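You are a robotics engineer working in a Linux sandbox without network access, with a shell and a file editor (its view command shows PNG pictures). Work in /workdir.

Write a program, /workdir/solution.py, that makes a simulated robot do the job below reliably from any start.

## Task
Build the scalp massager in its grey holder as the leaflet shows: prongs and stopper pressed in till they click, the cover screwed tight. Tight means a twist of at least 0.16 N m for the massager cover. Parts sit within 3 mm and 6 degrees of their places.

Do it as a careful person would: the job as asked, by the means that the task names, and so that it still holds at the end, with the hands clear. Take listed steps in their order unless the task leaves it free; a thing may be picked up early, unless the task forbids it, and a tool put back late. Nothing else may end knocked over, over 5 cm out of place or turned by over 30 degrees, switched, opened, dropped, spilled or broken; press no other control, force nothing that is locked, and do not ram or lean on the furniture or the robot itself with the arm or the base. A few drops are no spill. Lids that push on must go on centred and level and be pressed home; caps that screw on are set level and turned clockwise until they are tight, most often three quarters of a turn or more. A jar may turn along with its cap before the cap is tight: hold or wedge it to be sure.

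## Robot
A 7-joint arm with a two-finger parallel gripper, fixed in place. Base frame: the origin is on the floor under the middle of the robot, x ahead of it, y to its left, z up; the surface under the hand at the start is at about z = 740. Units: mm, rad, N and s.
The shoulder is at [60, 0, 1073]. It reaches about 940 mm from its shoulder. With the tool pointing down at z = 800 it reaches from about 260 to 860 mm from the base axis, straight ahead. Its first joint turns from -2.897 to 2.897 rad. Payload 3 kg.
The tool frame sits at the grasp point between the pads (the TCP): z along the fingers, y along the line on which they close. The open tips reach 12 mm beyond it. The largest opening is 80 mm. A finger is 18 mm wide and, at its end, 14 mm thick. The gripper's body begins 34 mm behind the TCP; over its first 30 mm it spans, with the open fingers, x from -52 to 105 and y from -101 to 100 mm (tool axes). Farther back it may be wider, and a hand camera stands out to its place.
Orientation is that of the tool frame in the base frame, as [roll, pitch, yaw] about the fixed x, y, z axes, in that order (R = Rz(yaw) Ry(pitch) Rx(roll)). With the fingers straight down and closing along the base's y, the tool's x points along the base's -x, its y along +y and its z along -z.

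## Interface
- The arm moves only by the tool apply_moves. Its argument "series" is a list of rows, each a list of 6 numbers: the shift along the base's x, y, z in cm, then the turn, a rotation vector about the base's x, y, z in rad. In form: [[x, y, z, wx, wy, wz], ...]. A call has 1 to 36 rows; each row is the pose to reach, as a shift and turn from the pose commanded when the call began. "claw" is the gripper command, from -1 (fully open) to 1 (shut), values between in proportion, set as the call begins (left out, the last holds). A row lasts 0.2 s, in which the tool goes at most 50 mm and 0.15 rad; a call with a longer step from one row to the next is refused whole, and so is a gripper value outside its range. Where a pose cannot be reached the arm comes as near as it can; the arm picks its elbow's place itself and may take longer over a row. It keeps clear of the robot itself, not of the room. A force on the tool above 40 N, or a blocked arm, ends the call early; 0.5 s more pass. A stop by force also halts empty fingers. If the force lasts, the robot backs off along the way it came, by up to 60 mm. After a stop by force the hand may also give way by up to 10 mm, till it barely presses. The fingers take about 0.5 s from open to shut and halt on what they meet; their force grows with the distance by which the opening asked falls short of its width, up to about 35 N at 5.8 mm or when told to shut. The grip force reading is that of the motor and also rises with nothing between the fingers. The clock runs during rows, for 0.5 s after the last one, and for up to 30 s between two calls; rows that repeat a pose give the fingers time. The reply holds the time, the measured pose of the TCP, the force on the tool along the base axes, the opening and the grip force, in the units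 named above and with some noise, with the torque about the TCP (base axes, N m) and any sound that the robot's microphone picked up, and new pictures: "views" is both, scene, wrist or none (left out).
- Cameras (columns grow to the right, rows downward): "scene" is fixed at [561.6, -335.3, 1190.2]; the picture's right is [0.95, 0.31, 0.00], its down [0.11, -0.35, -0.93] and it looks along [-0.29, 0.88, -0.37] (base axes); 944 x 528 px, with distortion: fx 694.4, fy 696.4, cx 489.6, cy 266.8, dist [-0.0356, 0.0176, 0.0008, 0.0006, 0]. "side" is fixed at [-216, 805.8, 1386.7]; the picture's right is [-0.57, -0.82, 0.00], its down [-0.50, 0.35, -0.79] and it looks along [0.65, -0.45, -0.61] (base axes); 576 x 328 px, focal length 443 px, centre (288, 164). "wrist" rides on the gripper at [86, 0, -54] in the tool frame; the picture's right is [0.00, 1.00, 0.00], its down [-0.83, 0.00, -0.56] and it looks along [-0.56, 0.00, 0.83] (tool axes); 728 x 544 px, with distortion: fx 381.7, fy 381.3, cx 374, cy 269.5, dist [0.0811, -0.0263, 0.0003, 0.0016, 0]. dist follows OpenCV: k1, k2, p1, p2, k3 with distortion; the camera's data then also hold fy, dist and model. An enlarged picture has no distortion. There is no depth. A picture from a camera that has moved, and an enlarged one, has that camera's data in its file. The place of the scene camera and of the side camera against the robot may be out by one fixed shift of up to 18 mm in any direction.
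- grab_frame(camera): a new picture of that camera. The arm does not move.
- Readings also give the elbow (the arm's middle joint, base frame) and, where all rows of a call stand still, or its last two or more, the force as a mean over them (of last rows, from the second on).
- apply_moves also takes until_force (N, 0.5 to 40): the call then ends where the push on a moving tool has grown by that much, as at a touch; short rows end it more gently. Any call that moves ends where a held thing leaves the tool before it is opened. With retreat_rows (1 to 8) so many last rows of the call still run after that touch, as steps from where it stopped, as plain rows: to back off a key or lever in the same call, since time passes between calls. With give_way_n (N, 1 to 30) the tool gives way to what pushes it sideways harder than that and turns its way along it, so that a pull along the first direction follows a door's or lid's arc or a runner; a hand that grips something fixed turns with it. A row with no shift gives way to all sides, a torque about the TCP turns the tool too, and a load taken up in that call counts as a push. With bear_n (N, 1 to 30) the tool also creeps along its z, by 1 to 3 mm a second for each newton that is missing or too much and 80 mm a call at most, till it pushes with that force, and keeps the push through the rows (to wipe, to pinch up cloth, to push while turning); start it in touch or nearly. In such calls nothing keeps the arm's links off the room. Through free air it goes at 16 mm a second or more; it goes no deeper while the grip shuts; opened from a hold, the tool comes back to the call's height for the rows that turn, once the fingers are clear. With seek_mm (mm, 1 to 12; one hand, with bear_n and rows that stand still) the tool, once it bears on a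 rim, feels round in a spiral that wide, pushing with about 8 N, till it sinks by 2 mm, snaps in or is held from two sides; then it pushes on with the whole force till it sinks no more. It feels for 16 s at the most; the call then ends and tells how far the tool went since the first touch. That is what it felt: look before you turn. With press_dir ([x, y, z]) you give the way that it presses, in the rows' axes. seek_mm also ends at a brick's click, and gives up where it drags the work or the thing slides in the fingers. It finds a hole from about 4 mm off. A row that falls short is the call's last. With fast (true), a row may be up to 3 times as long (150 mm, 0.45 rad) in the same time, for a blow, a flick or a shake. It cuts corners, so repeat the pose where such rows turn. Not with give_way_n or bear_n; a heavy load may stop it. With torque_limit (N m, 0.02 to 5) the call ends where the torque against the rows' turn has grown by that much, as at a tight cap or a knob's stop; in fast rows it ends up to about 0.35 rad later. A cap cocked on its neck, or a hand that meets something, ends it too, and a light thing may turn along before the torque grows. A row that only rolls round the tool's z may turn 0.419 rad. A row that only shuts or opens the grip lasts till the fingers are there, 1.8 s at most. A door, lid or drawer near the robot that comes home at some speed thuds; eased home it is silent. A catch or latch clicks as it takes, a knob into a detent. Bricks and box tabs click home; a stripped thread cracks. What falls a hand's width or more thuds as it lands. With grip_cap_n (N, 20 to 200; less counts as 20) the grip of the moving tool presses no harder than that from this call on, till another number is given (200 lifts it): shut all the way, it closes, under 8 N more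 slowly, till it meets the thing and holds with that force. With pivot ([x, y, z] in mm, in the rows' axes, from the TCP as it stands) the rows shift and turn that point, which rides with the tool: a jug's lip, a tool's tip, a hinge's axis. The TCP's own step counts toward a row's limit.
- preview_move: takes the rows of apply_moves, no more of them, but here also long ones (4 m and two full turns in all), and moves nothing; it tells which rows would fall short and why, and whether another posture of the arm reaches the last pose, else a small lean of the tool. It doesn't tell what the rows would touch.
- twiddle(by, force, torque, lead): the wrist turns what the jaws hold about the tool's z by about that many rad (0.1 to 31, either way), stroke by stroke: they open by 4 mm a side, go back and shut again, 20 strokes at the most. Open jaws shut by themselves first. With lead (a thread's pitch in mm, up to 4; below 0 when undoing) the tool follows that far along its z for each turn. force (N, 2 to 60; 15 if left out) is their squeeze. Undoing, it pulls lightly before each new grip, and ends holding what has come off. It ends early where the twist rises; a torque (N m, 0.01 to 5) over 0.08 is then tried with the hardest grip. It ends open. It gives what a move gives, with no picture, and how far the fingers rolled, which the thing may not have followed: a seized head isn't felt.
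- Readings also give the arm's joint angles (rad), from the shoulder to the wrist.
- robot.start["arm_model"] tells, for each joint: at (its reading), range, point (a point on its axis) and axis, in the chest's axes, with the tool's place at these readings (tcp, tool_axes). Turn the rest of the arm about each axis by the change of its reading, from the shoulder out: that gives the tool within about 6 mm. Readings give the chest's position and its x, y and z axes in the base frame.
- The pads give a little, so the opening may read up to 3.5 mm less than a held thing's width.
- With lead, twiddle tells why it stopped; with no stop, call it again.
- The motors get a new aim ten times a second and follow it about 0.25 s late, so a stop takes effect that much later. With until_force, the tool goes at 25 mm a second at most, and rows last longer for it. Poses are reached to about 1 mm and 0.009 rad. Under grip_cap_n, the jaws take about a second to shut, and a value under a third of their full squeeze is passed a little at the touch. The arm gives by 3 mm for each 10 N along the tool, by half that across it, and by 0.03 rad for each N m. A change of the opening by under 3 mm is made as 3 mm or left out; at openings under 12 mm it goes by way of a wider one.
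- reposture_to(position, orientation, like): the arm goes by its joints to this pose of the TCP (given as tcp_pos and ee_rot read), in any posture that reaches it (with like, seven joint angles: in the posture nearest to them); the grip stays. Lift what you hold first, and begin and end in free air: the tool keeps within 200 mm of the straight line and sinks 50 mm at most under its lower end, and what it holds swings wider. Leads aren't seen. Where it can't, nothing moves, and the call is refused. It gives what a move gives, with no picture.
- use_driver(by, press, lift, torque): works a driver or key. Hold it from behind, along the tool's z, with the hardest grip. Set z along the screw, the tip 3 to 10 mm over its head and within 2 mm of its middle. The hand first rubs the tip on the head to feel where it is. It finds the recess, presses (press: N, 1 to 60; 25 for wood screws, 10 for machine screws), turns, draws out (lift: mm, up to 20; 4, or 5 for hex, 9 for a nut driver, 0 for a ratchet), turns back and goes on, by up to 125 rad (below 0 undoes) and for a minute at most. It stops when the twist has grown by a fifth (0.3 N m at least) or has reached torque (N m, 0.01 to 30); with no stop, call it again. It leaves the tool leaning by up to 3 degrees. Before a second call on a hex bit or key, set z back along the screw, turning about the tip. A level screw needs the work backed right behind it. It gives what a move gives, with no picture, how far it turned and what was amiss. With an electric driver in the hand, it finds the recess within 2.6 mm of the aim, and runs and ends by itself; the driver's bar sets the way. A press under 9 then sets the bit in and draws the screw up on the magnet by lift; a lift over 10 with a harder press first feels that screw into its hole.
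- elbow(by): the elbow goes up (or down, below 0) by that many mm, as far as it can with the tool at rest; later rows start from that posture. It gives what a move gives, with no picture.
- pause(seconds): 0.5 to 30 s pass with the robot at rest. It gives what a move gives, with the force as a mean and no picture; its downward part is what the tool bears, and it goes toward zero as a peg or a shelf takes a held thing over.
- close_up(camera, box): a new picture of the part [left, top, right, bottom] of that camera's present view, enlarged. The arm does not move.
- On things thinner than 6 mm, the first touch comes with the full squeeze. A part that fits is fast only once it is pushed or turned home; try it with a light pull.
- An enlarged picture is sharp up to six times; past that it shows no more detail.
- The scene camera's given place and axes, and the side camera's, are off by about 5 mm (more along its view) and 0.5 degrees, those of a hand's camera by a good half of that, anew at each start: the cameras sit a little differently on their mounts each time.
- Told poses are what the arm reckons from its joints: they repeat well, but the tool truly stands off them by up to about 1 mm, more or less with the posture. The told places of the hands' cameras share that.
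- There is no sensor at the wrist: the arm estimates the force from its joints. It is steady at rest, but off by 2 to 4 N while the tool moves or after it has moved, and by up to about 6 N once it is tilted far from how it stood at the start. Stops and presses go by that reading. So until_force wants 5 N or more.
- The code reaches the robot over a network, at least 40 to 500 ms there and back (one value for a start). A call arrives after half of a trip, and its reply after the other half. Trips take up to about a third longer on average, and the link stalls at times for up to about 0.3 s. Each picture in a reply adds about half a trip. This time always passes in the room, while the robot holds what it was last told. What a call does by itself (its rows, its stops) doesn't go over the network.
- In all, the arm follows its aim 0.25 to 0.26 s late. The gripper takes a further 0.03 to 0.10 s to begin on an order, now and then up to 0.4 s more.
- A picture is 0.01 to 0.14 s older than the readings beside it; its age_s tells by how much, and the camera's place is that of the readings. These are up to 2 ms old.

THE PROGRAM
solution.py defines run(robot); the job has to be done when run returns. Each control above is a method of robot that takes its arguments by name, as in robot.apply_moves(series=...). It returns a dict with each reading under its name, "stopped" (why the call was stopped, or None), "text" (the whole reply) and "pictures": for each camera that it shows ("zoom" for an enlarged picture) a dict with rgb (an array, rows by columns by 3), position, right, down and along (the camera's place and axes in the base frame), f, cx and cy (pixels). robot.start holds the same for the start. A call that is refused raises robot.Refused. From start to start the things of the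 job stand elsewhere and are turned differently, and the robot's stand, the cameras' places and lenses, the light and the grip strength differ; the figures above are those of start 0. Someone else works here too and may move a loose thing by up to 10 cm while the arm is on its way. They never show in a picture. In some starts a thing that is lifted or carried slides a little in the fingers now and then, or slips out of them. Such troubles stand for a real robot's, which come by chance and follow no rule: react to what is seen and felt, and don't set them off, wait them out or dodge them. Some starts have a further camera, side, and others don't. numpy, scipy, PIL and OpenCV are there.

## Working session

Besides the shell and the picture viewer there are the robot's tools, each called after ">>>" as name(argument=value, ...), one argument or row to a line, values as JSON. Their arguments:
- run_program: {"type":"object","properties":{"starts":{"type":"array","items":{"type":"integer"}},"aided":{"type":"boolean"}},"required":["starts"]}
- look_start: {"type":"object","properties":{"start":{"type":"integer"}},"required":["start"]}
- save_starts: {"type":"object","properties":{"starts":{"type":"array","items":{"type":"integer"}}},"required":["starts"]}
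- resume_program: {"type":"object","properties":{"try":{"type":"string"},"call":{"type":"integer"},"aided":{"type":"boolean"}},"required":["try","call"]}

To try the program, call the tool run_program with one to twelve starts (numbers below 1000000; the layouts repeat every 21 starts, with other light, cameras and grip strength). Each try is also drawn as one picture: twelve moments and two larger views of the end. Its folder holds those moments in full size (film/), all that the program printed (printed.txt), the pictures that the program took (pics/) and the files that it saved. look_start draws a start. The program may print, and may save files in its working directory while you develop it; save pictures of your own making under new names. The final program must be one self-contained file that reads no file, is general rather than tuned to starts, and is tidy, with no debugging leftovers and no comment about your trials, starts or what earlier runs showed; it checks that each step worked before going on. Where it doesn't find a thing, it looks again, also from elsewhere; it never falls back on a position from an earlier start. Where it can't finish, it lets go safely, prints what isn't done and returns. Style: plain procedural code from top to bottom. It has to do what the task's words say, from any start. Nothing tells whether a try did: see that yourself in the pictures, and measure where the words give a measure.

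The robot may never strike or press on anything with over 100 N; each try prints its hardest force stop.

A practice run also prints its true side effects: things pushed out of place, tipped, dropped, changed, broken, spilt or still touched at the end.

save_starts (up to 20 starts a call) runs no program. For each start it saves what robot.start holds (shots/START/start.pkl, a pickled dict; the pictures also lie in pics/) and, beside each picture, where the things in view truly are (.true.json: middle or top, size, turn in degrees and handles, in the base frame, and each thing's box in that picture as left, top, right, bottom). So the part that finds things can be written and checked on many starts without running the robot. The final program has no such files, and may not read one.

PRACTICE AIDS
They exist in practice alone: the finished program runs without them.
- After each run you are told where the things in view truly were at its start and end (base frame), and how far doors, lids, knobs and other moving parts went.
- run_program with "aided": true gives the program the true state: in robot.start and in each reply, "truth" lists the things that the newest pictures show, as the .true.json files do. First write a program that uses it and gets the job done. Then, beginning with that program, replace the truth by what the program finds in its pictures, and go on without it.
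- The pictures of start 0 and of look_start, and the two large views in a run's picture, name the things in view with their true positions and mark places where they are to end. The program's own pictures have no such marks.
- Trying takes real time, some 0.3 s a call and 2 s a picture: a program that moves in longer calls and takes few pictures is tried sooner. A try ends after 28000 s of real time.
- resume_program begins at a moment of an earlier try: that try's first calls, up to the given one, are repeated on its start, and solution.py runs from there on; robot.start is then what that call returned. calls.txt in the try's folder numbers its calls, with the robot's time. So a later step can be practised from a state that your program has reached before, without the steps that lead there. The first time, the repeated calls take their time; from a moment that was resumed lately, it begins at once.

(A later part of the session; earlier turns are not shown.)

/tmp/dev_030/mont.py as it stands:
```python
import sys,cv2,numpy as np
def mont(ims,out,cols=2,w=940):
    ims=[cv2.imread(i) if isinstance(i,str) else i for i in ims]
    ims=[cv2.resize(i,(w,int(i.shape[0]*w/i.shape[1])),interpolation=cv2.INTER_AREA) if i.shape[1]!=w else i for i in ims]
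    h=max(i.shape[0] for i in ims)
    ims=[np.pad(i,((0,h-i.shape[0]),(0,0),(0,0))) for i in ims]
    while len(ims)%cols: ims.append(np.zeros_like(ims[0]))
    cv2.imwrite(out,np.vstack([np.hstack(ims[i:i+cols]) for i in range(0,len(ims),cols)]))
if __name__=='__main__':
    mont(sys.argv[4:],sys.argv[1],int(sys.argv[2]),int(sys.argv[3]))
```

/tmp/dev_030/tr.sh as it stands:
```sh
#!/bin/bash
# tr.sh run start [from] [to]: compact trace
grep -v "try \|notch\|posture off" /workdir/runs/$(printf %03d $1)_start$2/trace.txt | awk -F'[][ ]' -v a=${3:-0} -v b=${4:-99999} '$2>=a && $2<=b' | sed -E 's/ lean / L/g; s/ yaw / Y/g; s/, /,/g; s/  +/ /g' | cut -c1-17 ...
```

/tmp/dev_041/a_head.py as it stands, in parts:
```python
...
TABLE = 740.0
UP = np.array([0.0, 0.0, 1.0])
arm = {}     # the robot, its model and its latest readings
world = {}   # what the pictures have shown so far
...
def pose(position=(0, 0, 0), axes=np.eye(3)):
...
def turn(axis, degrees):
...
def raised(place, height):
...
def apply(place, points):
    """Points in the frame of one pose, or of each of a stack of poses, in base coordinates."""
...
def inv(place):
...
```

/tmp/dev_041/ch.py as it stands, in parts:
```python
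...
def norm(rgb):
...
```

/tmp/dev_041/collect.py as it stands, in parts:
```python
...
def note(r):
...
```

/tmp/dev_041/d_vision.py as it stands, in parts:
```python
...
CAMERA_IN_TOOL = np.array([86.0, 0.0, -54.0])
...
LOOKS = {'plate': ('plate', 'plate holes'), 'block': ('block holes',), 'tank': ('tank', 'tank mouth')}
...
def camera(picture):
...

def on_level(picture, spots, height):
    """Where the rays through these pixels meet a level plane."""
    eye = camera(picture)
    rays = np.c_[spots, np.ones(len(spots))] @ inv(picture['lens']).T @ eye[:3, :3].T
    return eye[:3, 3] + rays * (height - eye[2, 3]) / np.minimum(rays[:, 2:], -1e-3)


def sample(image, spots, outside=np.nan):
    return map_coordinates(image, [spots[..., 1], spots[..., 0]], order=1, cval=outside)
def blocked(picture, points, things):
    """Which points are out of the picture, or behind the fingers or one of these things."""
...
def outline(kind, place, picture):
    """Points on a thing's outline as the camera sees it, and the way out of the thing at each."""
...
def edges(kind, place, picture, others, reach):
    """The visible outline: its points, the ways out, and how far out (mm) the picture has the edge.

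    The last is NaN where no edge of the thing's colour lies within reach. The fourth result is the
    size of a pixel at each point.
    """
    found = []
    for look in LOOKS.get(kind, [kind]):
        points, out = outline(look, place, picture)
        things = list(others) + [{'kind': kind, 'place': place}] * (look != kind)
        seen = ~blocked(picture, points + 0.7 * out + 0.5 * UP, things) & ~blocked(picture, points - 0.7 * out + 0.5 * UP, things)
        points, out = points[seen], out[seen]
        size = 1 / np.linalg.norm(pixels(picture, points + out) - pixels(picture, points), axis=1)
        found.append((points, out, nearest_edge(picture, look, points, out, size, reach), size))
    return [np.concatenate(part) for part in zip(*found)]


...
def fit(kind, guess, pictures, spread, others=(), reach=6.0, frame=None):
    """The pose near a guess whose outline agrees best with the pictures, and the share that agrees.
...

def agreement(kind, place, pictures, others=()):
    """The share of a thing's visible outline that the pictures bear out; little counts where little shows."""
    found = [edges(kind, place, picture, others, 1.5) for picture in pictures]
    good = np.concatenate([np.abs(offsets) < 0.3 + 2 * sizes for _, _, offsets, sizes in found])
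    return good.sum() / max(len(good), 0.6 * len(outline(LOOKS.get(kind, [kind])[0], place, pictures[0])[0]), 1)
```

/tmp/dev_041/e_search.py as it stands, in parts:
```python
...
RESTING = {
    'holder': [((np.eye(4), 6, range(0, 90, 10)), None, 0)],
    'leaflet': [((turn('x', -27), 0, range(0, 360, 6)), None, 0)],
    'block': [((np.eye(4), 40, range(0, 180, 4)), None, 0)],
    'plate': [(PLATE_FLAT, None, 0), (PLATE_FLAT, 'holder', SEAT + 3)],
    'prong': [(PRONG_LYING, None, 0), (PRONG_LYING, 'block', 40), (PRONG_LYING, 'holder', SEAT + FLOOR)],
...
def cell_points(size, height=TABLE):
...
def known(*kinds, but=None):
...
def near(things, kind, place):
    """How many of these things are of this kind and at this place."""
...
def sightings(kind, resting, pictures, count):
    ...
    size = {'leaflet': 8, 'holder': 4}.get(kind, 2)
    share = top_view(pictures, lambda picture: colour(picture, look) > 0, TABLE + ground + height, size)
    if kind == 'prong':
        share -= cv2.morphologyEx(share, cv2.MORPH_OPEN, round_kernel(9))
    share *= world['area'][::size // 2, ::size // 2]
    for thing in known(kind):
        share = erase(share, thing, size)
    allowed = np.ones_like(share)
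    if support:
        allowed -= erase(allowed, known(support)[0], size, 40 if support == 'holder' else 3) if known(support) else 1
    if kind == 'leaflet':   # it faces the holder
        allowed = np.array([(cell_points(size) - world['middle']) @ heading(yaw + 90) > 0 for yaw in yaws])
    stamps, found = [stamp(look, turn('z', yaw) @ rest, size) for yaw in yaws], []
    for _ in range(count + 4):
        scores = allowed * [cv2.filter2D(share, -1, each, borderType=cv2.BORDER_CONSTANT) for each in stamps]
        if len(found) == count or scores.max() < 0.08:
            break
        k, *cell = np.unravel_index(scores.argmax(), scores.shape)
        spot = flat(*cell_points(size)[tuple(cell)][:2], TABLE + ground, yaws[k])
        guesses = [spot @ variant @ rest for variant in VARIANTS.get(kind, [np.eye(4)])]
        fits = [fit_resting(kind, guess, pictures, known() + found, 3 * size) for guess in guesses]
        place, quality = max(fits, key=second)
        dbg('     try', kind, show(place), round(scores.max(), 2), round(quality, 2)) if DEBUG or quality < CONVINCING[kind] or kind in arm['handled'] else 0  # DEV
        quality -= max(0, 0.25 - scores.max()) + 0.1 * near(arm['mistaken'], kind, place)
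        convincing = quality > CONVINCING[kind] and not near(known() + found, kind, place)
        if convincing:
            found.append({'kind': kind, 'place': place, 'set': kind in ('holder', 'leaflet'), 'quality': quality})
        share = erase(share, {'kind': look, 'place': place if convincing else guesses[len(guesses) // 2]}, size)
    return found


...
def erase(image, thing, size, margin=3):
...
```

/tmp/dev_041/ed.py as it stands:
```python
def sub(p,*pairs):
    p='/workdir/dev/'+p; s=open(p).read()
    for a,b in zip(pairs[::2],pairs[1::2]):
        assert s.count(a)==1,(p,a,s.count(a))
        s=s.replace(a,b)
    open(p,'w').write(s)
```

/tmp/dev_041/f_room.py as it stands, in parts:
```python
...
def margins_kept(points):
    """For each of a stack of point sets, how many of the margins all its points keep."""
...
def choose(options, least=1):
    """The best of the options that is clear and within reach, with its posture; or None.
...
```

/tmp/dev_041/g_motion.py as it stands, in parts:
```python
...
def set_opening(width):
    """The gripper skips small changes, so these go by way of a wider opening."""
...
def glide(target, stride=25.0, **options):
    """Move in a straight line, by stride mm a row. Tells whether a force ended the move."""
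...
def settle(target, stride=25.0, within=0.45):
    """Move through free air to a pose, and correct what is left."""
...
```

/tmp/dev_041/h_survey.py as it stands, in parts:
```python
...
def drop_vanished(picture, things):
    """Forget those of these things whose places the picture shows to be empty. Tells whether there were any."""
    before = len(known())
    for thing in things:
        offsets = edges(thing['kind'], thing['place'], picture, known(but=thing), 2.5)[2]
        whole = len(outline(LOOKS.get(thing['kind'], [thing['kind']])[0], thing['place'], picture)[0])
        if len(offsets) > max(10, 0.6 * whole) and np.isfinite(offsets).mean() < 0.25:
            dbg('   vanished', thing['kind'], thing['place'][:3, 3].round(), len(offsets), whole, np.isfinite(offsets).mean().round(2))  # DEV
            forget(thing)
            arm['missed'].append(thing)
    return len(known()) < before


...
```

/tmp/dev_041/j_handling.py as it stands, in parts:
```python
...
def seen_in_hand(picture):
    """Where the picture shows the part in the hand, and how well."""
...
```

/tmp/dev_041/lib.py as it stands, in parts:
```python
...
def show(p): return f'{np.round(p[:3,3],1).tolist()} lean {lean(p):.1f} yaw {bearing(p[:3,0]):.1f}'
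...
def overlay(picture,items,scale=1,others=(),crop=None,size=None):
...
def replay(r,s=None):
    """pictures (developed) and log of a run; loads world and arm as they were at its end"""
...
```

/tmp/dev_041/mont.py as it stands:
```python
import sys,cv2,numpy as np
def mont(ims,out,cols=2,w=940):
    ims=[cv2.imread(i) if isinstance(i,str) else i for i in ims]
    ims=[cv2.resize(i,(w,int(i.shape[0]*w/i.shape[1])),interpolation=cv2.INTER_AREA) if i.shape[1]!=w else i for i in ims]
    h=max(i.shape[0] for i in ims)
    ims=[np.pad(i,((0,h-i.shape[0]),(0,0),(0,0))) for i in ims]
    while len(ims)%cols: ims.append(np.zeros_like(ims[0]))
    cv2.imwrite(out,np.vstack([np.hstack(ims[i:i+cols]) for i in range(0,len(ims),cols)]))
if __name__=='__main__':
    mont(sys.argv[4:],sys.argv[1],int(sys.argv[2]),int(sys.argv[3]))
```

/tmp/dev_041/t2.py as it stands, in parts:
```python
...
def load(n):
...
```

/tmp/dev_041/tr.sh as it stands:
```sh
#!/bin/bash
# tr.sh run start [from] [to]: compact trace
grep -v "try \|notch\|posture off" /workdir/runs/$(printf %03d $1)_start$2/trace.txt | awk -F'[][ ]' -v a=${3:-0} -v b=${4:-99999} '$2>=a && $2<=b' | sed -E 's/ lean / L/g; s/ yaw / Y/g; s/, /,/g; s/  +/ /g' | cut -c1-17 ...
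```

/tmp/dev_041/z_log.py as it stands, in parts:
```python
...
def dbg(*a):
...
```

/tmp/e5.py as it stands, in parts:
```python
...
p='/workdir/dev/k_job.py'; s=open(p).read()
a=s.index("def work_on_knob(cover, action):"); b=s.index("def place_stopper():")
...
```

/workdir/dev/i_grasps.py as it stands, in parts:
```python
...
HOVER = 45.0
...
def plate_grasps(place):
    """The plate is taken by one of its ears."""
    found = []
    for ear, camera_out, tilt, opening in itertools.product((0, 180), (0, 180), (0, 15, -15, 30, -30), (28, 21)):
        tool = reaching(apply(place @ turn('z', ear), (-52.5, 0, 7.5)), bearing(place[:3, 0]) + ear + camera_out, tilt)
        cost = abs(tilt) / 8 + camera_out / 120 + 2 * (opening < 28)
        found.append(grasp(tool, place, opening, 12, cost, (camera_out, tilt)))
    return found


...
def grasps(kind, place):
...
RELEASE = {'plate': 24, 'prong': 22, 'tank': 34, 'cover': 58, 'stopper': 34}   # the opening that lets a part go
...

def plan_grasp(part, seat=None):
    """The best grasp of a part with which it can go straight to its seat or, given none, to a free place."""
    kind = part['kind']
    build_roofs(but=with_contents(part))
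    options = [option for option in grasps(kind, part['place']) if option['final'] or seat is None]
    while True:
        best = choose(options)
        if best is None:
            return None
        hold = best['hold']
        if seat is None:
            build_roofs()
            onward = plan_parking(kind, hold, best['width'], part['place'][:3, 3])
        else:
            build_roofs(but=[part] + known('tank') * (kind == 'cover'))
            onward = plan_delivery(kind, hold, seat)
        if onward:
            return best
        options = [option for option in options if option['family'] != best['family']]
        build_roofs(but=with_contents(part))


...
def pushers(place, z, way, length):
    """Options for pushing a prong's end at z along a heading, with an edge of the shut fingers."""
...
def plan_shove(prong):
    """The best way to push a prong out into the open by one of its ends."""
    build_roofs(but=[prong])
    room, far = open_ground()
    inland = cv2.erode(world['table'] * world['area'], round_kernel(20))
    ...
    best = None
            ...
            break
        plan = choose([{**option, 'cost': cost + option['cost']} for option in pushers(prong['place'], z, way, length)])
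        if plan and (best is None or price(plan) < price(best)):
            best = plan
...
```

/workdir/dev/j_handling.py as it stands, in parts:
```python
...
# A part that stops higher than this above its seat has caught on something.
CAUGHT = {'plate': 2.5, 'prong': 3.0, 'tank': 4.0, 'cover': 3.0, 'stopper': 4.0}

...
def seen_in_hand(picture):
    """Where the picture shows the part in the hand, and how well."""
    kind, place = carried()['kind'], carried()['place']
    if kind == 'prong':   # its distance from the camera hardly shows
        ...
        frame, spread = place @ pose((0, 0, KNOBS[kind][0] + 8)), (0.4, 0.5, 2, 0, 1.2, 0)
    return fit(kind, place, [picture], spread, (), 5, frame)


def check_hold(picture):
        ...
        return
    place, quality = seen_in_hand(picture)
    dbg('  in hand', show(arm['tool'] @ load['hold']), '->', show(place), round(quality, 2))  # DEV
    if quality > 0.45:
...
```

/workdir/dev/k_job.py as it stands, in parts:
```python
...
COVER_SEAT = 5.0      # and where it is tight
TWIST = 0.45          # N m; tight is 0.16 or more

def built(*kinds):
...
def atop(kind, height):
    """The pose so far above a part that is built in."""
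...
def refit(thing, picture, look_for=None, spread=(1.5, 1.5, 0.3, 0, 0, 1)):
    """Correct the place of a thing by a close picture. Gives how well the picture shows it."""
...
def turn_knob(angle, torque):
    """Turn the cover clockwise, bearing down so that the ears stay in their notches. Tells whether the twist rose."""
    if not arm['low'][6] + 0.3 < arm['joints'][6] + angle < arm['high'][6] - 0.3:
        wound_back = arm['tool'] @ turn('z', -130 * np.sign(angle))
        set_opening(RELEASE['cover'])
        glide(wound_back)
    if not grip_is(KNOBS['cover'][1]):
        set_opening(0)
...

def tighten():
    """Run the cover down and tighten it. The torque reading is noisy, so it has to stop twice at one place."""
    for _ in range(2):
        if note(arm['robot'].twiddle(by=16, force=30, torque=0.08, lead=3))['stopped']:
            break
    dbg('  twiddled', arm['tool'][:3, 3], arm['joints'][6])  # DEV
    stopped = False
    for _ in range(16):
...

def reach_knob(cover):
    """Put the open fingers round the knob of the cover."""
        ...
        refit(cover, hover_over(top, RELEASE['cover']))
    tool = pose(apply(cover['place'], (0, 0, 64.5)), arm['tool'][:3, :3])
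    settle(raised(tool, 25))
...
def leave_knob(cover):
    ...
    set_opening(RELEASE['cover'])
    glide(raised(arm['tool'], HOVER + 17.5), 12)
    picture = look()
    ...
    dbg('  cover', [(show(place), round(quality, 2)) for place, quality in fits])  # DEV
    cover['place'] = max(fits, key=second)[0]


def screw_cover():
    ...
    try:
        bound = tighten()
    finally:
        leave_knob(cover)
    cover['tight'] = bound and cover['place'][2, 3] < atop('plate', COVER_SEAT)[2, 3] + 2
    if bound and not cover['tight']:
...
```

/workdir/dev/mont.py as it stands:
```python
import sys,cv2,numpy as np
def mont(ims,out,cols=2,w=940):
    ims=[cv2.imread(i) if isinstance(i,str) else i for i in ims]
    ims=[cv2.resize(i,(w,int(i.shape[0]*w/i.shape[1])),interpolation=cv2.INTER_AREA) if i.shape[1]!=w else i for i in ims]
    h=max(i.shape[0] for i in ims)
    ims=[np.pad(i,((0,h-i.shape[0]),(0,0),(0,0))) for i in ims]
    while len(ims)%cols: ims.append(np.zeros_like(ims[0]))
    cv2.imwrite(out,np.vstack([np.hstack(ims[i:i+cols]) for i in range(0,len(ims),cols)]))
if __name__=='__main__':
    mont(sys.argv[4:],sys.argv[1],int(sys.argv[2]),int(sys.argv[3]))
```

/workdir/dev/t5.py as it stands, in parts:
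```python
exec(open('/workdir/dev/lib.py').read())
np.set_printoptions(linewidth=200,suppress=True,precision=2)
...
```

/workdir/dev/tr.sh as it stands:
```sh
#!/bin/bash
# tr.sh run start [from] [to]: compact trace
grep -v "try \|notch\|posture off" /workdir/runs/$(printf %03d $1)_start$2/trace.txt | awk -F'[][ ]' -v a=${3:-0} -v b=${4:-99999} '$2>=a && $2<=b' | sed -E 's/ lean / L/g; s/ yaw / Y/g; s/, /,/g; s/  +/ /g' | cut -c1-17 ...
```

View /tmp/a.png

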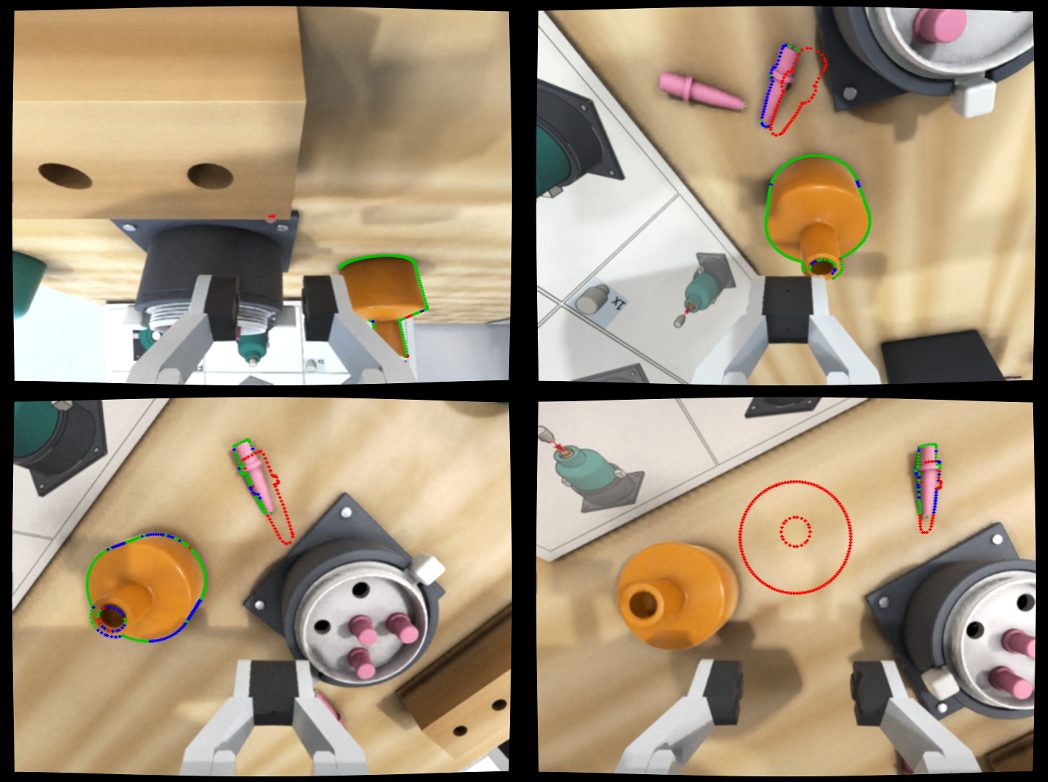

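```bash
cd /workdir; cat > /tmp/v1.py <<'EOF'
exec(open('/workdir/dev/lib.py').read())
ims=[]
for r,s,k in ((42,19,19),(41,5,19)):
    P=replay(r,s); p=P[k]; l=p['log']; arm['mount']=l['mount']; arm['tool']=l['tool']; arm['load']=l['load']
    place,q=seen_in_hand(p); print(q)
    ims.append(overlay(p,[('plate',place)],0.9))
cv2.imwrite('/tmp/a.png',np.hstack(ims))
EOF
python3 /tmp/v1.py; grep -h -A4 "fetch plate" runs/04[12]_*/trace.txt | grep "held" | awk '{print $NF}' | tr '\n' ' '; for f in runs/04[12]_*/trace.txt; do grep -m1 "in hand" $f | awk '{print $NF}'; done | tr '\n' ' '
```

```text
0.30726256983240224
0.32608695652173914
0.94 0.94 0.94 0.19 0.9 0.86 0.93 0.93 0.93 0.89 0.3 0.94 0.92 0.97 0.91 0.92 0.85 0.33 0.83 0.83 0.79 0.78 0.88 0.31 0.84 0.9 
```

View /tmp/a.png

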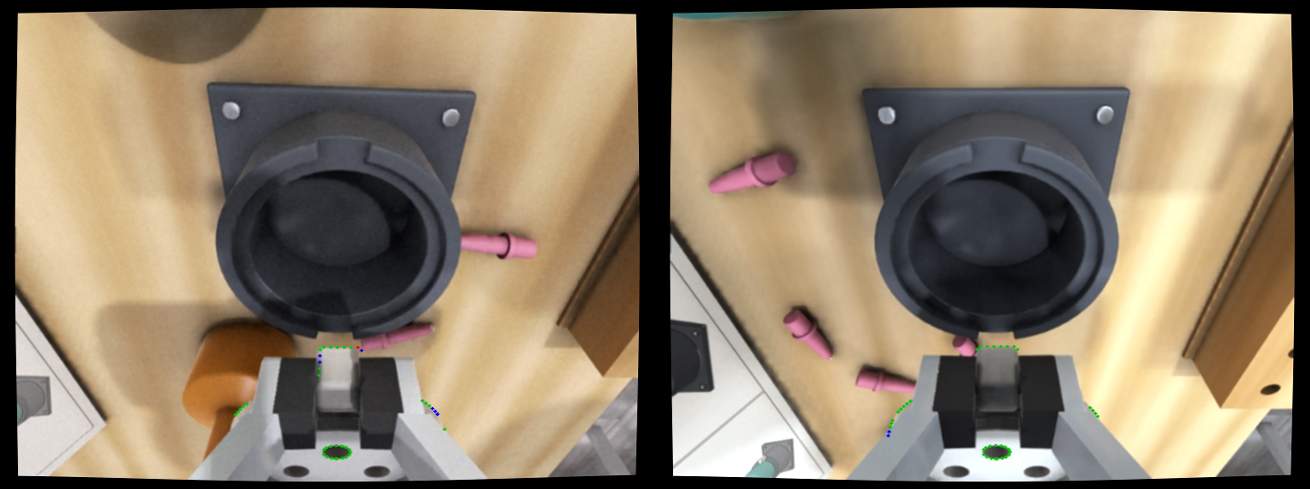

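```bash
cd /workdir; cat > /tmp/e6.py <<'EOF'
exec(open('/workdir/dev/ed.py').read())
sub('d_vision.py', '''def agreement(kind, place, pictures, others=()):
    """The share of a thing's visible outline that the pictures bear out; little counts where little shows."""
''', '''def agreement(kind, place, pictures, others=(), least=0.6):
    """The share of a thing's visible outline that the pictures bear out; the least share of it should show."""
''', "    return good.sum() / max(len(good), 0.6 * len(outline(LOOKS.get(kind, [kind])[0], place, pictures[0])[0]), 1)\n",
'''    return good.sum() / max(len(good), least * outline_length(kind, place, pictures[0]), 1)


def outline_length(kind, place, picture):
    return len(outline(LOOKS.get(kind, [kind])[0], place, picture)[0])
''',
'''def on_level(picture, spots, height):
    """Where the rays through these pixels meet a level plane."""
    eye = camera(picture)
    rays = np.c_[spots, np.ones(len(spots))] @ inv(picture['lens']).T @ eye[:3, :3].T
    return eye[:3, 3] + rays * (height - eye[2, 3]) / np.minimum(rays[:, 2:], -1e-3)


''', '',
"""        seen = ~blocked(picture, points + 0.7 * out + 0.5 * UP, things) & ~blocked(picture, points - 0.7 * out + 0.5 * UP, things)
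""", """        seen = ~np.any([blocked(picture, points + side * out + 0.5 * UP, things) for side in (0.7, -0.7)], 0)
""")
sub('h_survey.py', """        whole = len(outline(LOOKS.get(thing['kind'], [thing['kind']])[0], thing['place'], picture)[0])
""", """        whole = outline_length(thing['kind'], thing['place'], picture)
""")
sub('e_search.py', """    if support:
        allowed -= erase(allowed, known(support)[0], size, 40 if support == 'holder' else 3) if known(support) else 1
""", """    if support == 'holder':
        allowed *= np.linalg.norm((cell_points(size) - world['middle'])[..., :2], axis=2) < 50
    if support == 'block':
        allowed -= erase(allowed, known('block')[0], size) if known('block') else 1
""", """        quality -= max(0, 0.25 - scores.max()) + 0.1 * near(arm['mistaken'], kind, place)
""", """        quality -= max(0, 0.25 - scores.max()) + 0.1 * near(arm['mistaken'], kind, place)
        quality -= 0.1 * (resting is not RESTING[kind][0])
""")
sub('j_handling.py', '''    """Where the picture shows the part in the hand, and how well."""
''', '''    """Where the picture shows the part in the hand."""
''', "    return fit(kind, place, [picture], spread, (), 5, frame)\n", "    return fit(kind, place, [picture], spread, (), 5, frame)[0]\n",
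"    place, quality = seen_in_hand(picture)\n", "    place = seen_in_hand(picture)\n    quality = agreement(load['kind'], place, [picture], least=0.2)\n")
sub('i_grasps.py', "cost = abs(tilt) / 8 + camera_out / 120 + 2", "cost = abs(tilt) / 8 + camera_out / 60 + 2",
'''def plan_grasp(part, seat=None):''', '''def in_sight(part, options):
    """Those options from whose first pose the camera can see most of the part."""
    if part['kind'] != 'prong' or not options:
        return options
    eyes = apply(np.array([option['route'][0] for option in options]), CAMERA_IN_TOOL)[:, None]
    spots = apply(part['place'], [(0, 0, z) for z in (-20, -5, 10)]) + 3 * UP
    free = [margins_kept(spot + np.linspace(0, 1, 40)[:, None] * (eyes - spot)) > 0 for spot in spots]
    return list(itertools.compress(options, np.sum(free, 0) >= 2))


def plan_grasp(part, seat=None):''',
"    options = [option for option in grasps(kind, part['place']) if option['final'] or seat is None]\n",
"    options = in_sight(part, [option for option in grasps(kind, part['place']) if option['final'] or seat is None])\n",
"""        plan = choose([{**option, 'cost': cost + option['cost']} for option in pushers(prong['place'], z, way, length)])
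""", """        options = in_sight(prong, pushers(prong['place'], z, way, length))
        plan = choose([{**option, 'cost': cost + option['cost']} for option in options])
""")
sub('j_handling.py', "'cover': 3.0, 'stopper': 4.0}", "'cover': 3.0, 'stopper': 4.5}")
sub('k_job.py', '''def tighten():
    """Run the cover down and tighten it. The torque reading is noisy, so it has to stop twice at one place."""
    for _ in range(2):
        if note(arm['robot'].twiddle(by=16, force=30, torque=0.08, lead=3))['stopped']:
            break
    dbg('  twiddled', arm['tool'][:3, 3], arm['joints'][6])  # DEV
''', '''def tighten(height):
    """Run the cover down from this height, then slowly till it stops twice at one place; one stop may be noise."""
    for _ in range(int((height - 1) * np.pi / PITCH)):
        turn_knob(2, TWIST)
''', "        bound = tighten()\n", "        bound = tighten(cover_height(cover))\n",
"cover['tight'] = bound and cover['place'][2, 3] < atop('plate', COVER_SEAT)[2, 3] + 2", "cover['tight'] = bound and cover_height(cover) < 2",
"def reach_knob(cover):", '''def cover_height(cover):
    return (cover['place'] - atop('plate', COVER_SEAT))[2, 3]


def reach_knob(cover):''',
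"TWIST = 0.45 ", "PITCH = 3.0\nTWIST = 0.45 ",
"tool = pose(apply(cover['place'], (0, 0, 64.5)), arm['tool'][:3, :3])", "tool = pose(apply(cover['place'], (0, 0, 65.5)), arm['tool'][:3, :3])",
"glide(raised(arm['tool'], HOVER + 17.5), 12)", "glide(raised(arm['tool'], HOVER + 17), 12)",
"""    cover['place'] = max(fits, key=second)[0]
""", """    refit(built('holder')[0], picture, spread=(1.5, 1.5, 0, 0, 0, 0))
    cover['place'] = atop('holder', max(fits, key=second)[0][2, 3] - TABLE)   # a new grip centres it if it stands askew
""",
"""        wound_back = arm['tool'] @ turn('z', -130 * np.sign(angle))
        set_opening(RELEASE['cover'])
        glide(wound_back)
""", """        start = arm['low'][6] + 0.7 if angle > 0 else arm['high'][6] - 0.7
        wound_back = [arm['tool'] @ turn('z', share * np.degrees(start - arm['joints'][6])) for share in (0.5, 1)]
        set_opening(RELEASE['cover'])
        for tool in wound_back:
            settle(tool, within=1)
""")
EOF
python3 /tmp/e6.py; dev/mk.sh; python3 dev/lint.py -u; grep -n "def turn_knob" -A32 dev/k_job.py
```

```text
unused globals []
186:def turn_knob(angle, torque):
187-    """Turn the cover clockwise, bearing down so that the ears stay in their notches. Tells whether the twist rose."""
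188-    if not arm['low'][6] + 0.3 < arm['joints'][6] + angle < arm['high'][6] - 0.3:
189-        start = arm['low'][6] + 0.7 if angle > 0 else arm['high'][6] - 0.7
190-        wound_back = [arm['tool'] @ turn('z', share * np.degrees(start - arm['joints'][6])) for share in (0.5, 1)]
191-        set_opening(RELEASE['cover'])
192-        for tool in wound_back:
193-            settle(tool, within=1)
194-    if not grip_is(KNOBS['cover'][1]):
195-        set_opening(0)
196-        if not grip_is(KNOBS['cover'][1]):
197-            raise Trouble('the knob of the cover is not between the fingers')
198-        stay(4, bear_n=12)
199-    rows = [[0, 0, 0, 0, 0, -angle * k / 36] for k in range(1, 37)]
200-    reason = note(arm['robot'].apply_moves(series=rows, bear_n=12, torque_limit=torque))['stopped']
201-    dbg('  turned', angle, (reason or '')[:40], arm['tool'][:3, 3], arm['joints'][6])  # DEV
202-    return 'torque' in (reason or '')
203-
204-
205-def tighten(height):
206-    """Run the cover down from this height, then slowly till it stops twice at one place; one stop may be noise."""
207-    for _ in range(int((height - 1) * np.pi / PITCH)):
208-        turn_knob(2, TWIST)
209-    stopped = False
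210-    for _ in range(16):
211-        before, stopped_before = arm['joints'][6], stopped
212-        stopped = turn_knob(0.55, TWIST)
213-        if stopped and stopped_before and abs(arm['joints'][6] - before) < 0.12:
214-            return True
215-    return False
216-
217-
218-def cover_height(cover):
```

>>> run_program(
  starts=[36,37,26,40,22,23],
)

```text
start 36: the program ran to its end; ended at 966 s after 489 calls; force stops 0; side effects: none; picture: runs/044_start36/film.png
truly, at the start (base frame, mm): prong plate middle [694.0, 476.0, 747.0], turned -32.0 degrees; oil tank middle [866.0, 398.0, 776.0], turned 139.0 degrees; roller prong middle [681.0, 180.0, 746.0], turned 134.0 degrees; roller prong middle [725.0, 196.0, 746.0], turned -8.0 degrees; roller prong middle [593.0, 328.0, 746.0], turned 88.0 degrees; roller prong middle [448.0, 191.0, 746.0], turned -77.0 degrees; roller prong middle [383.0, 307.0, 746.0], turned -123.0 degrees; massager cover middle [546.0, 221.0, 774.0], turned -120.0 degrees; filler stopper middle [455.0, 313.0, 783.0], turned 45.0 degrees; prong block middle [515.0, 373.0, 760.0], turned -135.0 degrees
truly, at the end (base frame, mm): prong plate middle [658.0, 290.0, 791.0], turned -137.0 degrees; oil tank middle [659.0, 291.0, 825.0], turned -136.0 degrees; roller prong middle [658.0, 267.0, 781.0], turned -98.0 degrees; roller prong middle [681.0, 290.0, 781.0], turned 160.0 degrees; roller prong middle [659.0, 313.0, 781.0], turned -71.0 degrees; roller prong middle [635.0, 291.0, 781.0], turned -123.0 degrees; roller prong middle [658.0, 290.0, 781.0], turned -108.0 degrees; massager cover middle [658.0, 290.0, 823.0], turned -35.0 degrees; filler stopper middle [659.0, 291.0, 864.0], turned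 59.0 degrees; prong block middle [515.0, 373.0, 760.0], turned -135.0 degrees; massager leaflet middle [888.0, 136.0, 873.0], turned -127.0 degrees; address label middle [911.0, 609.0, 815.0], turned -135.0 degrees
truly, parts that move: pink mailer right inner wall turns from 90 (shut) to 0 (open) degrees: 0 at the start, 0 to 0 on the way, 0 at the end; pink mailer right wall top turns from 90 (shut) to 0 (open) degrees: 0 at the start, 0 to 0 on the way, 0 at the end
The massager is built.
cpu 80 71 pics 490 calls 6 clicks

start 37: the program ran to its end; ended at 963 s after 544 calls; force stops 0; side effects: none; picture: runs/044_start37/film.png
truly, at the start (base frame, mm): prong plate middle [79.0, 505.0, 747.0], turned 159.0 degrees; oil tank middle [193.0, 618.0, 776.0], turned 180.0 degrees; roller prong middle [488.0, 333.0, 745.0], turned -53.0 degrees; roller prong middle [519.0, 491.0, 746.0], turned 49.0 degrees; roller prong middle [407.0, 360.0, 746.0], turned -172.0 degrees; roller prong middle [191.0, 402.0, 746.0], turned -3.0 degrees; roller prong middle [246.0, 688.0, 746.0], turned -27.0 degrees; massager cover middle [534.0, 594.0, 774.0], turned -53.0 degrees; filler stopper middle [475.0, 415.0, 783.0], turned 180.0 degrees; prong block middle [390.0, 415.0, 760.0], turned 0.0 degrees
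truly, at the end (base frame, mm): prong plate middle [330.0, 561.0, 791.0], turned 179.0 degrees; oil tank middle [330.0, 561.0, 825.0], turned 164.0 degrees; roller prong middle [346.0, 577.0, 781.0], turned -107.0 degrees; roller prong middle [346.0, 544.0, 781.0], turned -36.0 degrees; roller prong middle [314.0, 577.0, 781.0], turned -146.0 degrees; roller prong middle [330.0, 561.0, 781.0], turned -44.0 degrees; roller prong middle [313.0, 545.0, 781.0], turned 33.0 degrees; massager cover middle [330.0, 561.0, 823.0], turned -68.0 degrees; filler stopper middle [330.0, 561.0, 864.0], turned -176.0 degrees; prong block middle [390.0, 414.0, 760.0], turned 0.0 degrees; massager leaflet middle [308.0, 851.0, 873.0], turned 6.0 degrees; address label middle [-75.0, 513.0, 815.0], turned 0.0 degrees
truly, parts that move: pink mailer right inner wall turns from 90 (shut) to 0 (open) degrees: 0 at the start, 0 to 0 on the way, 0 at the end; pink mailer right wall top turns from 90 (shut) to 0 (open) degrees: 0 at the start, 0 to 0 on the way, 0 at the end; pink mailer right outer wall turns from 90 (shut) to 0 (open) degrees: -0 at the start, -0 to -0 on the way, -0 at the end; pink mailer right front ear turns from 90 (shut) to 0 (open) degrees: -0 at the start, -0 to -0 on the way, -0 at the end
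place prong: the arm was stopped on its way: the held thing left the tool
place prong: the arm was stopped on its way: the held thing left the tool
place prong: the way to the prong is not as planned
The massager is built.
cpu 90 86 pics 545 calls 6 clicks

start 26: the program ran to its end; ended at 532 s after 296 calls; force stops 0; side effects: none; picture: runs/044_start26/film.png
truly, at the start (base frame, mm): prong plate middle [531.0, 602.0, 747.0], turned -71.0 degrees; oil tank middle [657.0, 485.0, 776.0], turned -82.0 degrees; roller prong middle [604.0, 410.0, 746.0], turned 171.0 degrees; roller prong middle [331.0, 343.0, 746.0], turned -165.0 degrees; roller prong middle [599.0, 344.0, 746.0], turned -8.0 degrees; roller prong middle [512.0, 360.0, 752.0], turned 58.0 degrees; roller prong middle [516.0, 265.0, 746.0], turned -91.0 degrees; massager cover middle [421.0, 213.0, 774.0], turned 134.0 degrees; filler stopper middle [284.0, 425.0, 783.0], turned 45.0 degrees; prong block middle [344.0, 486.0, 760.0], turned -135.0 degrees
truly, at the end (base frame, mm): prong plate middle [446.0, 361.0, 791.0], turned 46.0 degrees; oil tank middle [657.0, 485.0, 776.0], turned -82.0 degrees; roller prong middle [446.0, 361.0, 781.0], turned -13.0 degrees; roller prong middle [469.0, 362.0, 781.0], turned -110.0 degrees; roller prong middle [446.0, 384.0, 781.0], turned 34.0 degrees; roller prong middle [512.0, 360.0, 752.0], turned 58.0 degrees; roller prong middle [447.0, 338.0, 781.0], turned 83.0 degrees; massager cover middle [421.0, 213.0, 774.0], turned 134.0 degrees; filler stopper middle [284.0, 425.0, 783.0], turned 45.0 degrees; prong block middle [344.0, 486.0, 760.0], turned -135.0 degrees; massager leaflet middle [692.0, 233.0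, 873.0], turned -132.0 degrees
truly, parts that move: pink mailer right inner wall turns from 90 (shut) to 0 (open) degrees: 0 at the start, 0 to 0 on the way, 0 at the end; pink mailer right wall top turns from 90 (shut) to 0 (open) degrees: 0 at the start, 0 to 0 on the way, 0 at the end
place prong: the prong cannot be taken where it lies
place prong: the prong cannot be taken where it lies
place prong: the prong cannot be taken where it lies
place prong: the prong cannot be taken where it lies
place prong: the prong cannot be taken where it lies
place prong: the prong cannot be taken where it lies
Not done: not all prongs are in; the tank is not on; the cover is not screwed tight; the stopper is not in; 4 of the 6 clicks were heard.
cpu 62 57 pics 297 calls 4 clicks

start 40: the program ran to its end; ended at 557 s after 322 calls; force stops 0; side effects: none; picture: runs/044_start40/film.png
truly, at the start (base frame, mm): prong plate middle [190.0, 713.0, 747.0], turned -55.0 degrees; oil tank middle [407.0, 749.0, 776.0], turned -121.0 degrees; roller prong middle [715.0, 564.0, 745.0], turned -101.0 degrees; roller prong middle [455.0, 365.0, 746.0], turned -88.0 degrees; roller prong middle [357.0, 658.0, 746.0], turned -60.0 degrees; roller prong middle [497.0, 494.0, 746.0], turned -60.0 degrees; roller prong middle [383.0, 579.0, 747.0], turned -52.0 degrees; massager cover middle [578.0, 574.0, 774.0], turned 69.0 degrees; filler stopper middle [405.0, 425.0, 783.0], turned 135.0 degrees; prong block middle [344.0, 485.0, 760.0], turned -45.0 degrees; balm tin middle [42.0, 813.0, 750.0], turned -45.0 degrees; address label middle [133.0, 875.0, 815.0], turned -45.0 degrees
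truly, at the end (base frame, mm): prong plate middle [453.0, 623.0, 791.0], turned -45.0 degrees; oil tank middle [407.0, 749.0, 776.0], turned -121.0 degrees; roller prong middle [715.0, 564.0, 745.0], turned -101.0 degrees; roller prong middle [453.0, 623.0, 781.0], turned -39.0 degrees; roller prong middle [476.0, 623.0, 781.0], turned -147.0 degrees; roller prong middle [453.0, 600.0, 781.0], turned 59.0 degrees; roller prong middle [430.0, 623.0, 781.0], turned -173.0 degrees; massager cover middle [578.0, 574.0, 774.0], turned 69.0 degrees; filler stopper middle [405.0, 425.0, 783.0], turned 135.0 degrees; prong block middle [344.0, 485.0, 760.0], turned -45.0 degrees; massager leaflet middle [653.0, 829.0, 873.0], turned -44.0 degrees
truly, parts that move: pink mailer right inner wall turns from 90 (shut) to 0 (open) degrees: 0 at the start, 0 to 0 on the way, 0 at the end; pink mailer right wall top turns from 90 (shut) to 0 (open) degrees: 0 at the start, 0 to 0 on the way, 0 at the end; pink mailer right outer wall turns from 90 (shut) to 0 (open) degrees: -0 at the start, -0 to -0 on the way, -0 at the end; pink mailer right front ear turns from 90 (shut) to 0 (open) degrees: -0 at the start, -0 to -0 on the way, -0 at the end
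place prong: the prong has slipped out of the fingers
place prong: the prong cannot be taken where it lies
place prong: the prong cannot be taken where it lies
place prong: the prong cannot be taken where it lies
place prong: the prong cannot be taken where it lies
place prong: the prong cannot be taken where it lies
place prong: the prong cannot be taken where it lies
Not done: not all prongs are in; the tank is not on; the cover is not screwed tight; the stopper is not in; 4 of the 6 clicks were heard.
cpu 88 64 pics 323 calls 4 clicks

start 22: the program ran to its end; ended at 1094 s after 600 calls; force stops 0; side effects: none; picture: runs/044_start22/film.png
truly, at the start (base frame, mm): prong plate middle [786.0, 187.0, 747.0], turned 93.0 degrees; oil tank middle [918.0, 177.0, 776.0], turned 79.0 degrees; roller prong middle [803.0, -23.0, 752.0], turned 9.0 degrees; roller prong middle [849.0, 48.0, 747.0], turned 151.0 degrees; roller prong middle [620.0, -98.0, 746.0], turned -34.0 degrees; roller prong middle [882.0, -126.0, 746.0], turned 167.0 degrees; roller prong middle [724.0, 8.0, 746.0], turned 155.0 degrees; massager cover middle [757.0, -164.0, 774.0], turned -168.0 degrees; filler stopper middle [665.0, -175.0, 783.0], turned 90.0 degrees; prong block middle [665.0, -90.0, 760.0], turned -90.0 degrees
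truly, at the end (base frame, mm): prong plate middle [810.0, -29.0, 791.0], turned 89.0 degrees; oil tank middle [811.0, -29.0, 825.0], turned 3.0 degrees; roller prong middle [794.0, -12.0, 781.0], turned 179.0 degrees; roller prong middle [826.0, -46.0, 781.0], turned 137.0 degrees; roller prong middle [827.0, -13.0, 781.0], turned -138.0 degrees; roller prong middle [794.0, -45.0, 781.0], turned 90.0 degrees; massager cover middle [671.0, 92.0, 774.0], turned -140.0 degrees; filler stopper middle [665.0, -175.0, 783.0], turned 90.0 degrees; prong block middle [665.0, -90.0, 760.0], turned -90.0 degrees; massager leaflet middle [1092.0, 54.0, 873.0], turned -94.0 degrees; address label middle [763.0, 375.0, 815.0], turned -90.0 degrees
truly, parts that move: pink mailer right inner wall turns from 90 (shut) to 0 (open) degrees: 0 at the start, 0 to 0 on the way, 0 at the end; pink mailer right wall top turns from 90 (shut) to 0 (open) degrees: 0 at the start, 0 to 0 on the way, 0 at the end; pink mailer right outer wall turns from 90 (shut) to 0 (open) degrees: -0 at the start, -0 to -0 on the way, -0 at the end; pink mailer right back ear turns from 90 (shut) to 0 (open) degrees: 0 at the start, 0 to 0 on the way, 0 at the end; pink mailer right front ear turns from 90 (shut) to 0 (open) degrees: -0 at the start, -0 to -0 on the way, -0 at the end
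place tank: the tank stands too high
place tank: the tank stands too high
place tank: the tank stands too high
place tank: the tank stands too high
place tank: the tank stands too high
place tank: the tank stands too high
Not done: the tank is not on; the cover is not screwed tight; the stopper is not in; 5 of the 6 clicks were heard.
cpu 117 92 pics 601 calls 5 clicks

start 23: the program ran to its end; ended at 969 s after 523 calls; force stops 0; side effects: none; picture: runs/044_start23/film.png
truly, at the start (base frame, mm): prong plate middle [31.0, 570.0, 747.0], turned 2.0 degrees; oil tank middle [321.0, 763.0, 776.0], turned -161.0 degrees; roller prong middle [414.0, 527.0, 746.0], turned 68.0 degrees; roller prong middle [224.0, 767.0, 746.0], turned 118.0 degrees; roller prong middle [95.0, 456.0, 746.0], turned -168.0 degrees; roller prong middle [402.0, 473.0, 746.0], turned -39.0 degrees; roller prong middle [152.0, 753.0, 746.0], turned 9.0 degrees; massager cover middle [398.0, 616.0, 774.0], turned 9.0 degrees; filler stopper middle [364.0, 524.0, 783.0], turned -179.0 degrees; prong block middle [279.0, 523.0, 760.0], turned 1.0 degrees
truly, at the end (base frame, mm): prong plate middle [231.0, 661.0, 791.0], turned 0.0 degrees; oil tank middle [230.0, 661.0, 825.0], turned 140.0 degrees; roller prong middle [247.0, 677.0, 781.0], turned -124.0 degrees; roller prong middle [247.0, 644.0, 781.0], turned -76.0 degrees; roller prong middle [231.0, 661.0, 781.0], turned -27.0 degrees; roller prong middle [214.0, 644.0, 781.0], turned -143.0 degrees; roller prong middle [214.0, 677.0, 781.0], turned -56.0 degrees; massager cover middle [231.0, 661.0, 823.0], turned 62.0 degrees; filler stopper middle [364.0, 524.0, 783.0], turned -179.0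 degrees; prong block middle [279.0, 523.0, 760.0], turned 1.0 degrees; massager leaflet middle [161.0, 931.0, 873.0], turned 4.0 degrees; address label middle [-175.0, 613.0, 815.0], turned 0.0 degrees
truly, parts that move: pink mailer right inner wall turns from 90 (shut) to 0 (open) degrees: 0 at the start, 0 to 0 on the way, 0 at the end; pink mailer right wall top turns from 90 (shut) to 0 (open) degrees: 0 at the start, 0 to 0 on the way, 0 at the end; pink mailer right outer wall turns from 90 (shut) to 0 (open) degrees: -0 at the start, -0 to -0 on the way, -0 at the end
place prong: the way to the prong is not as planned
place prong: the prong has slipped out of the fingers
screw cover: the cover is not screwed home
screw cover: the hand cannot get over the holder
screw cover: the hand cannot get over the holder
screw cover: the hand cannot get over the holder
screw cover: the hand cannot get over the holder
screw cover: the hand cannot get over the holder
screw cover: the hand cannot get over the holder
Not done: the cover is not screwed tight; the stopper is not in; 5 of the 6 clicks were heard.
cpu 73 75 pics 523 calls 5 clicks
```

```bash
cd /workdir; dev/tr.sh 44 23 440 523 | cut -c1-150 | head -42; echo; dev/tr.sh 44 22 | grep "tank\|pressed\|refit plate" | cut -c1-150 | sed -n '1,34p'; dev/tr.sh 44 36 | grep turned; dev/tr.sh 44 37 | grep turned
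```

```text
[444 p72] in hand [184.6,688.3,866.9] L0.2 Y-30.6 -> [184.7,688.5,866.7] L0.7 Y-30.6 0.81
[444 p72] refit tank [232.6,661.0,789.0] L0.0 Y-45.2 -> [232.9,661.0,789.0] L0.0 Y-45.2 0.98
[450 p72] lowered cover [0. 0. 0.] left 0.9
[455 p73] refit cover [232.5,661.2,796.1] L0.0 Y-30.2 -> [232.1,660.0,794.7] L0.0 Y-30.0 0.99
[463 p73] turned 2 [231.6 660.3 858.2] 0.518
[471 p73] turned 2 [231.5 660.2 857.3] -0.777
[472 p73] turned 2 [230.9 660.1 856.4] 1.054
[480 p73] turned 2 [230.7 660.1 855.8] -0.726
[481 p73] turned 2 [230.3 660.4 854.6] 1.103
[482 p73] turned 0.55 [230.5 660.6 854.3] 1.607
[490 p73] turned 0.55 [231.2 660.4 854.3] -2.014
[491 p73] turned 0.55 [231. 660.5 853.8] -1.51
[492 p73] turned 0.55 [231. 660.5 853.5] -1.012
[493 p73] turned 0.55 [231.3 660.6 853.3] -0.51
[494 p73] turned 0.55 [231.3 660.6 853. ] -0.01
[495 p73] turned 0.55 [231.2 660.6 852.7] 0.494
[496 p73] turned 0.55 [231.2 660.5 852.3] 0.99
[497 p73] turned 0.55 [231.2 660.4 852.1] 1.492
[505 p73] turned 0.55 [230.5 660.3 852.5] -2.023
[506 p73] turned 0.55 [230.7 660.6 852.1] -1.52
[507 p73] turned 0.55 [230.8 660.8 851.8] -1.018
[508 p73] turned 0.55 [231.1 660.9 851.4] -0.513
[509 p73] turned 0.55 [231.4 660.9 851.1] -0.014
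[510 p73] turned 0.55 [231.5 660.9 850.7] 0.487
[511 p73] turned 0.55 [231.7 660.6 850.4] 0.986
[514 p74] cover [('[232.2,659.8,789.1] L0.0 Y-0.4',np.float64(0.83)),('[232.1,659.7,789.1] L0.0 Y-0.4',np.float64(0.83))]
[514 p74] refit holder [231.8,659.1,740.0] L0.0 Y0.3 -> [232.0,658.9,740.0] L0.0 Y0.3 1.0
[514 p74] TROUBLE screw_cover the cover is not screwed home
[516 p74] TROUBLE screw_cover the hand cannot get over the holder
[517 p74] TROUBLE screw_cover the hand cannot get over the holder
[518 p74] TROUBLE screw_cover the hand cannot get over the holder
[519 p74] TROUBLE screw_cover the hand cannot get over the holder
[520 p74] TROUBLE screw_cover the hand cannot get over the holder
[521 p74] TROUBLE screw_cover the hand cannot get over the holder

[106 p23] refit plate [810.0,-28.7,783.9] L0.0 Y90.1 -> [809.8,-28.7,783.8] L0.0 Y90.0 0.97
[122 p27] refit plate [809.8,-28.7,783.8] L0.0 Y90.0 -> [811.4,-30.6,784.1] L0.0 Y89.9 0.7
[134 p28] refit plate [811.4,-30.6,784.1] L0.0 Y89.9 -> [810.5,-30.4,783.4] L0.0 Y89.9 0.88
[138 p28] pressed 22 left 0.8
[158 p32] refit plate [810.5,-30.4,783.4] L0.0 Y89.9 -> [812.4,-30.6,783.5] L0.0 Y90.1 0.69
[171 p33] refit plate [812.4,-30.6,783.5] L0.0 Y90.1 -> [812.0,-30.7,782.5] L0.0 Y89.9 0.8
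[212 p40] refit plate [812.0,-30.7,782.5] L0.0 Y89.9 -> [810.2,-32.3,783.6] L0.0 Y89.8 0.73
[223 p41] refit plate [810.2,-32.3,783.6] L0.0 Y89.8 -> [810.4,-30.2,782.8] L0.0 Y89.9 0.88
[227 p41] pressed 22 left 0.4
[270 p48] refit plate [810.4,-30.2,782.8] L0.0 Y89.9 -> [812.9,-31.0,784.3] L0.0 Y89.9 0.59
[282 p49] refit plate [812.9,-31.0,784.3] L0.0 Y89.9 -> [811.4,-29.9,783.2] L0.0 Y90.2 0.87
[286 p49] pressed 22 left 1.0
[364 p60] refit plate [811.4,-29.9,783.2] L0.0 Y90.2 -> [812.8,-28.0,784.5] L0.0 Y90.9 0.67
[376 p61] refit plate [812.8,-28.0,784.5] L0.0 Y90.9 -> [811.6,-28.3,783.3] L0.0 Y90.6 0.86
[378 p61] pressed 22 left 1.1
[381 p62] fetch tank [917.3,178.2,739.8] L0.0 Y-0.5 -30 5 43
[384 p63] hover tank [917.3,178.2,739.8] L0.0 Y-0.5 -> [919.7,178.4,740.1] L0.0 Y-0.8 0.87
[400 p64] lowered tank [0. 0. 0.] left 3.3
[409 p65] pressed 10 left 1.6
[411 p66] refit tank [813.8,-28.5,788.3] L0.0 Y-179.2 -> [811.7,-29.0,788.2] L0.0 Y-179.1 0.89
[411 p66] TROUBLE place_tank the tank stands too high
[415 p67] fetch tank [811.7,-29.0,788.2] L0.0 Y-179.1 0 5 43
[418 p68] hover tank [811.7,-29.0,788.2] L0.0 Y-179.1 -> [811.4,-28.8,788.8] L0.0 Y179.5 0.96
[433 p69] lowered tank [0. 0. 0.] left -0.2
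[442 p70] pressed 10 left 1.6
[444 p71] refit tank [811.5,-28.6,788.3] L0.0 Y-89.7 -> [811.8,-28.9,788.9] L0.0 Y-89.6 0.88
[444 p71] TROUBLE place_tank the tank stands too high
[448 p72] fetch tank [811.8,-28.9,788.9] L0.0 Y-89.6 0 5 43
[451 p73] hover tank [811.8,-28.9,788.9] L0.0 Y-89.6 -> [811.9,-28.9,788.9] L0.0 Y-89.3 0.96
[467 p74] lowered tank [0. 0. 0.] left 1.0
[474 p75] pressed 10 left 1.8
[476 p76] refit tank [811.1,-29.2,788.3] L0.0 Y-89.1 -> [811.9,-28.7,788.7] L0.0 Y-89.1 0.88
[476 p76] TROUBLE place_tank the tank stands too high
[480 p77] fetch tank [811.9,-28.7,788.7] L0.0 Y-89.1 0 5 43
[426 p65] turned 2 [659.1 290.3 859.1] -0.532
[427 p65] turned 2 [658.9 289.8 858.1] 1.302
[434 p65] turned 2 [658.5 289.1 858.2] -0.723
[435 p65] turned 2 [657.7 291.8 856.6] 1.115
[442 p65] turned 2 [658.7 291.1 855.6] -0.74
[443 p65] turned 0.55 [659. 290.9 855.3] -0.241
[444 p65] turned 0.55 [658.8 290.8 855.2] 0.26
[445 p65] turned 0.55 [658.7 290.7 854.9] 0.754
[446 p65] turned 0.55 [658.7 290.4 854.7] 1.253
[453 p65] turned 0.55 [658.5 290.6 854.8] -2.044
[454 p65] turned 0.55 stopped in row 25: the torque grew by th [658.3 290.4 854.6] -1.719
[455 p65] turned 0.55 stopped in row 3: the torque grew by the [658.4 290.2 854.6] -1.714
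[478 p80] turned 2 [330. 560.8 858.9] 0.117
[485 p80] turned 2 [330.6 561. 858.4] -0.82
[486 p80] turned 2 [330.5 561.1 857.5] 1.019
[493 p80] turned 2 [330.5 560.7 855.9] -0.744
[494 p80] turned 2 [330.3 560.9 854.9] 1.084
[495 p80] turned 0.55 [330.4 561.1 854.6] 1.587
[504 p80] turned 0.55 [330.6 561.1 854.6] -1.997
[505 p80] turned 0.55 [330.5 561.1 854.3] -1.491
[506 p80] turned 0.55 [330.4 561.1 854. ] -0.993
[507 p80] turned 0.55 [330.3 561.1 853.7] -0.497
[508 p80] turned 0.55 [330.3 561.1 853.5] 0.003
[509 p80] turned 0.55 stopped in row 36: the torque grew by th [329.9 561. 853.1] 0.48
[510 p80] turned 0.55 stopped in row 3: the torque grew by the [330. 560.6 853.2] 0.489
```

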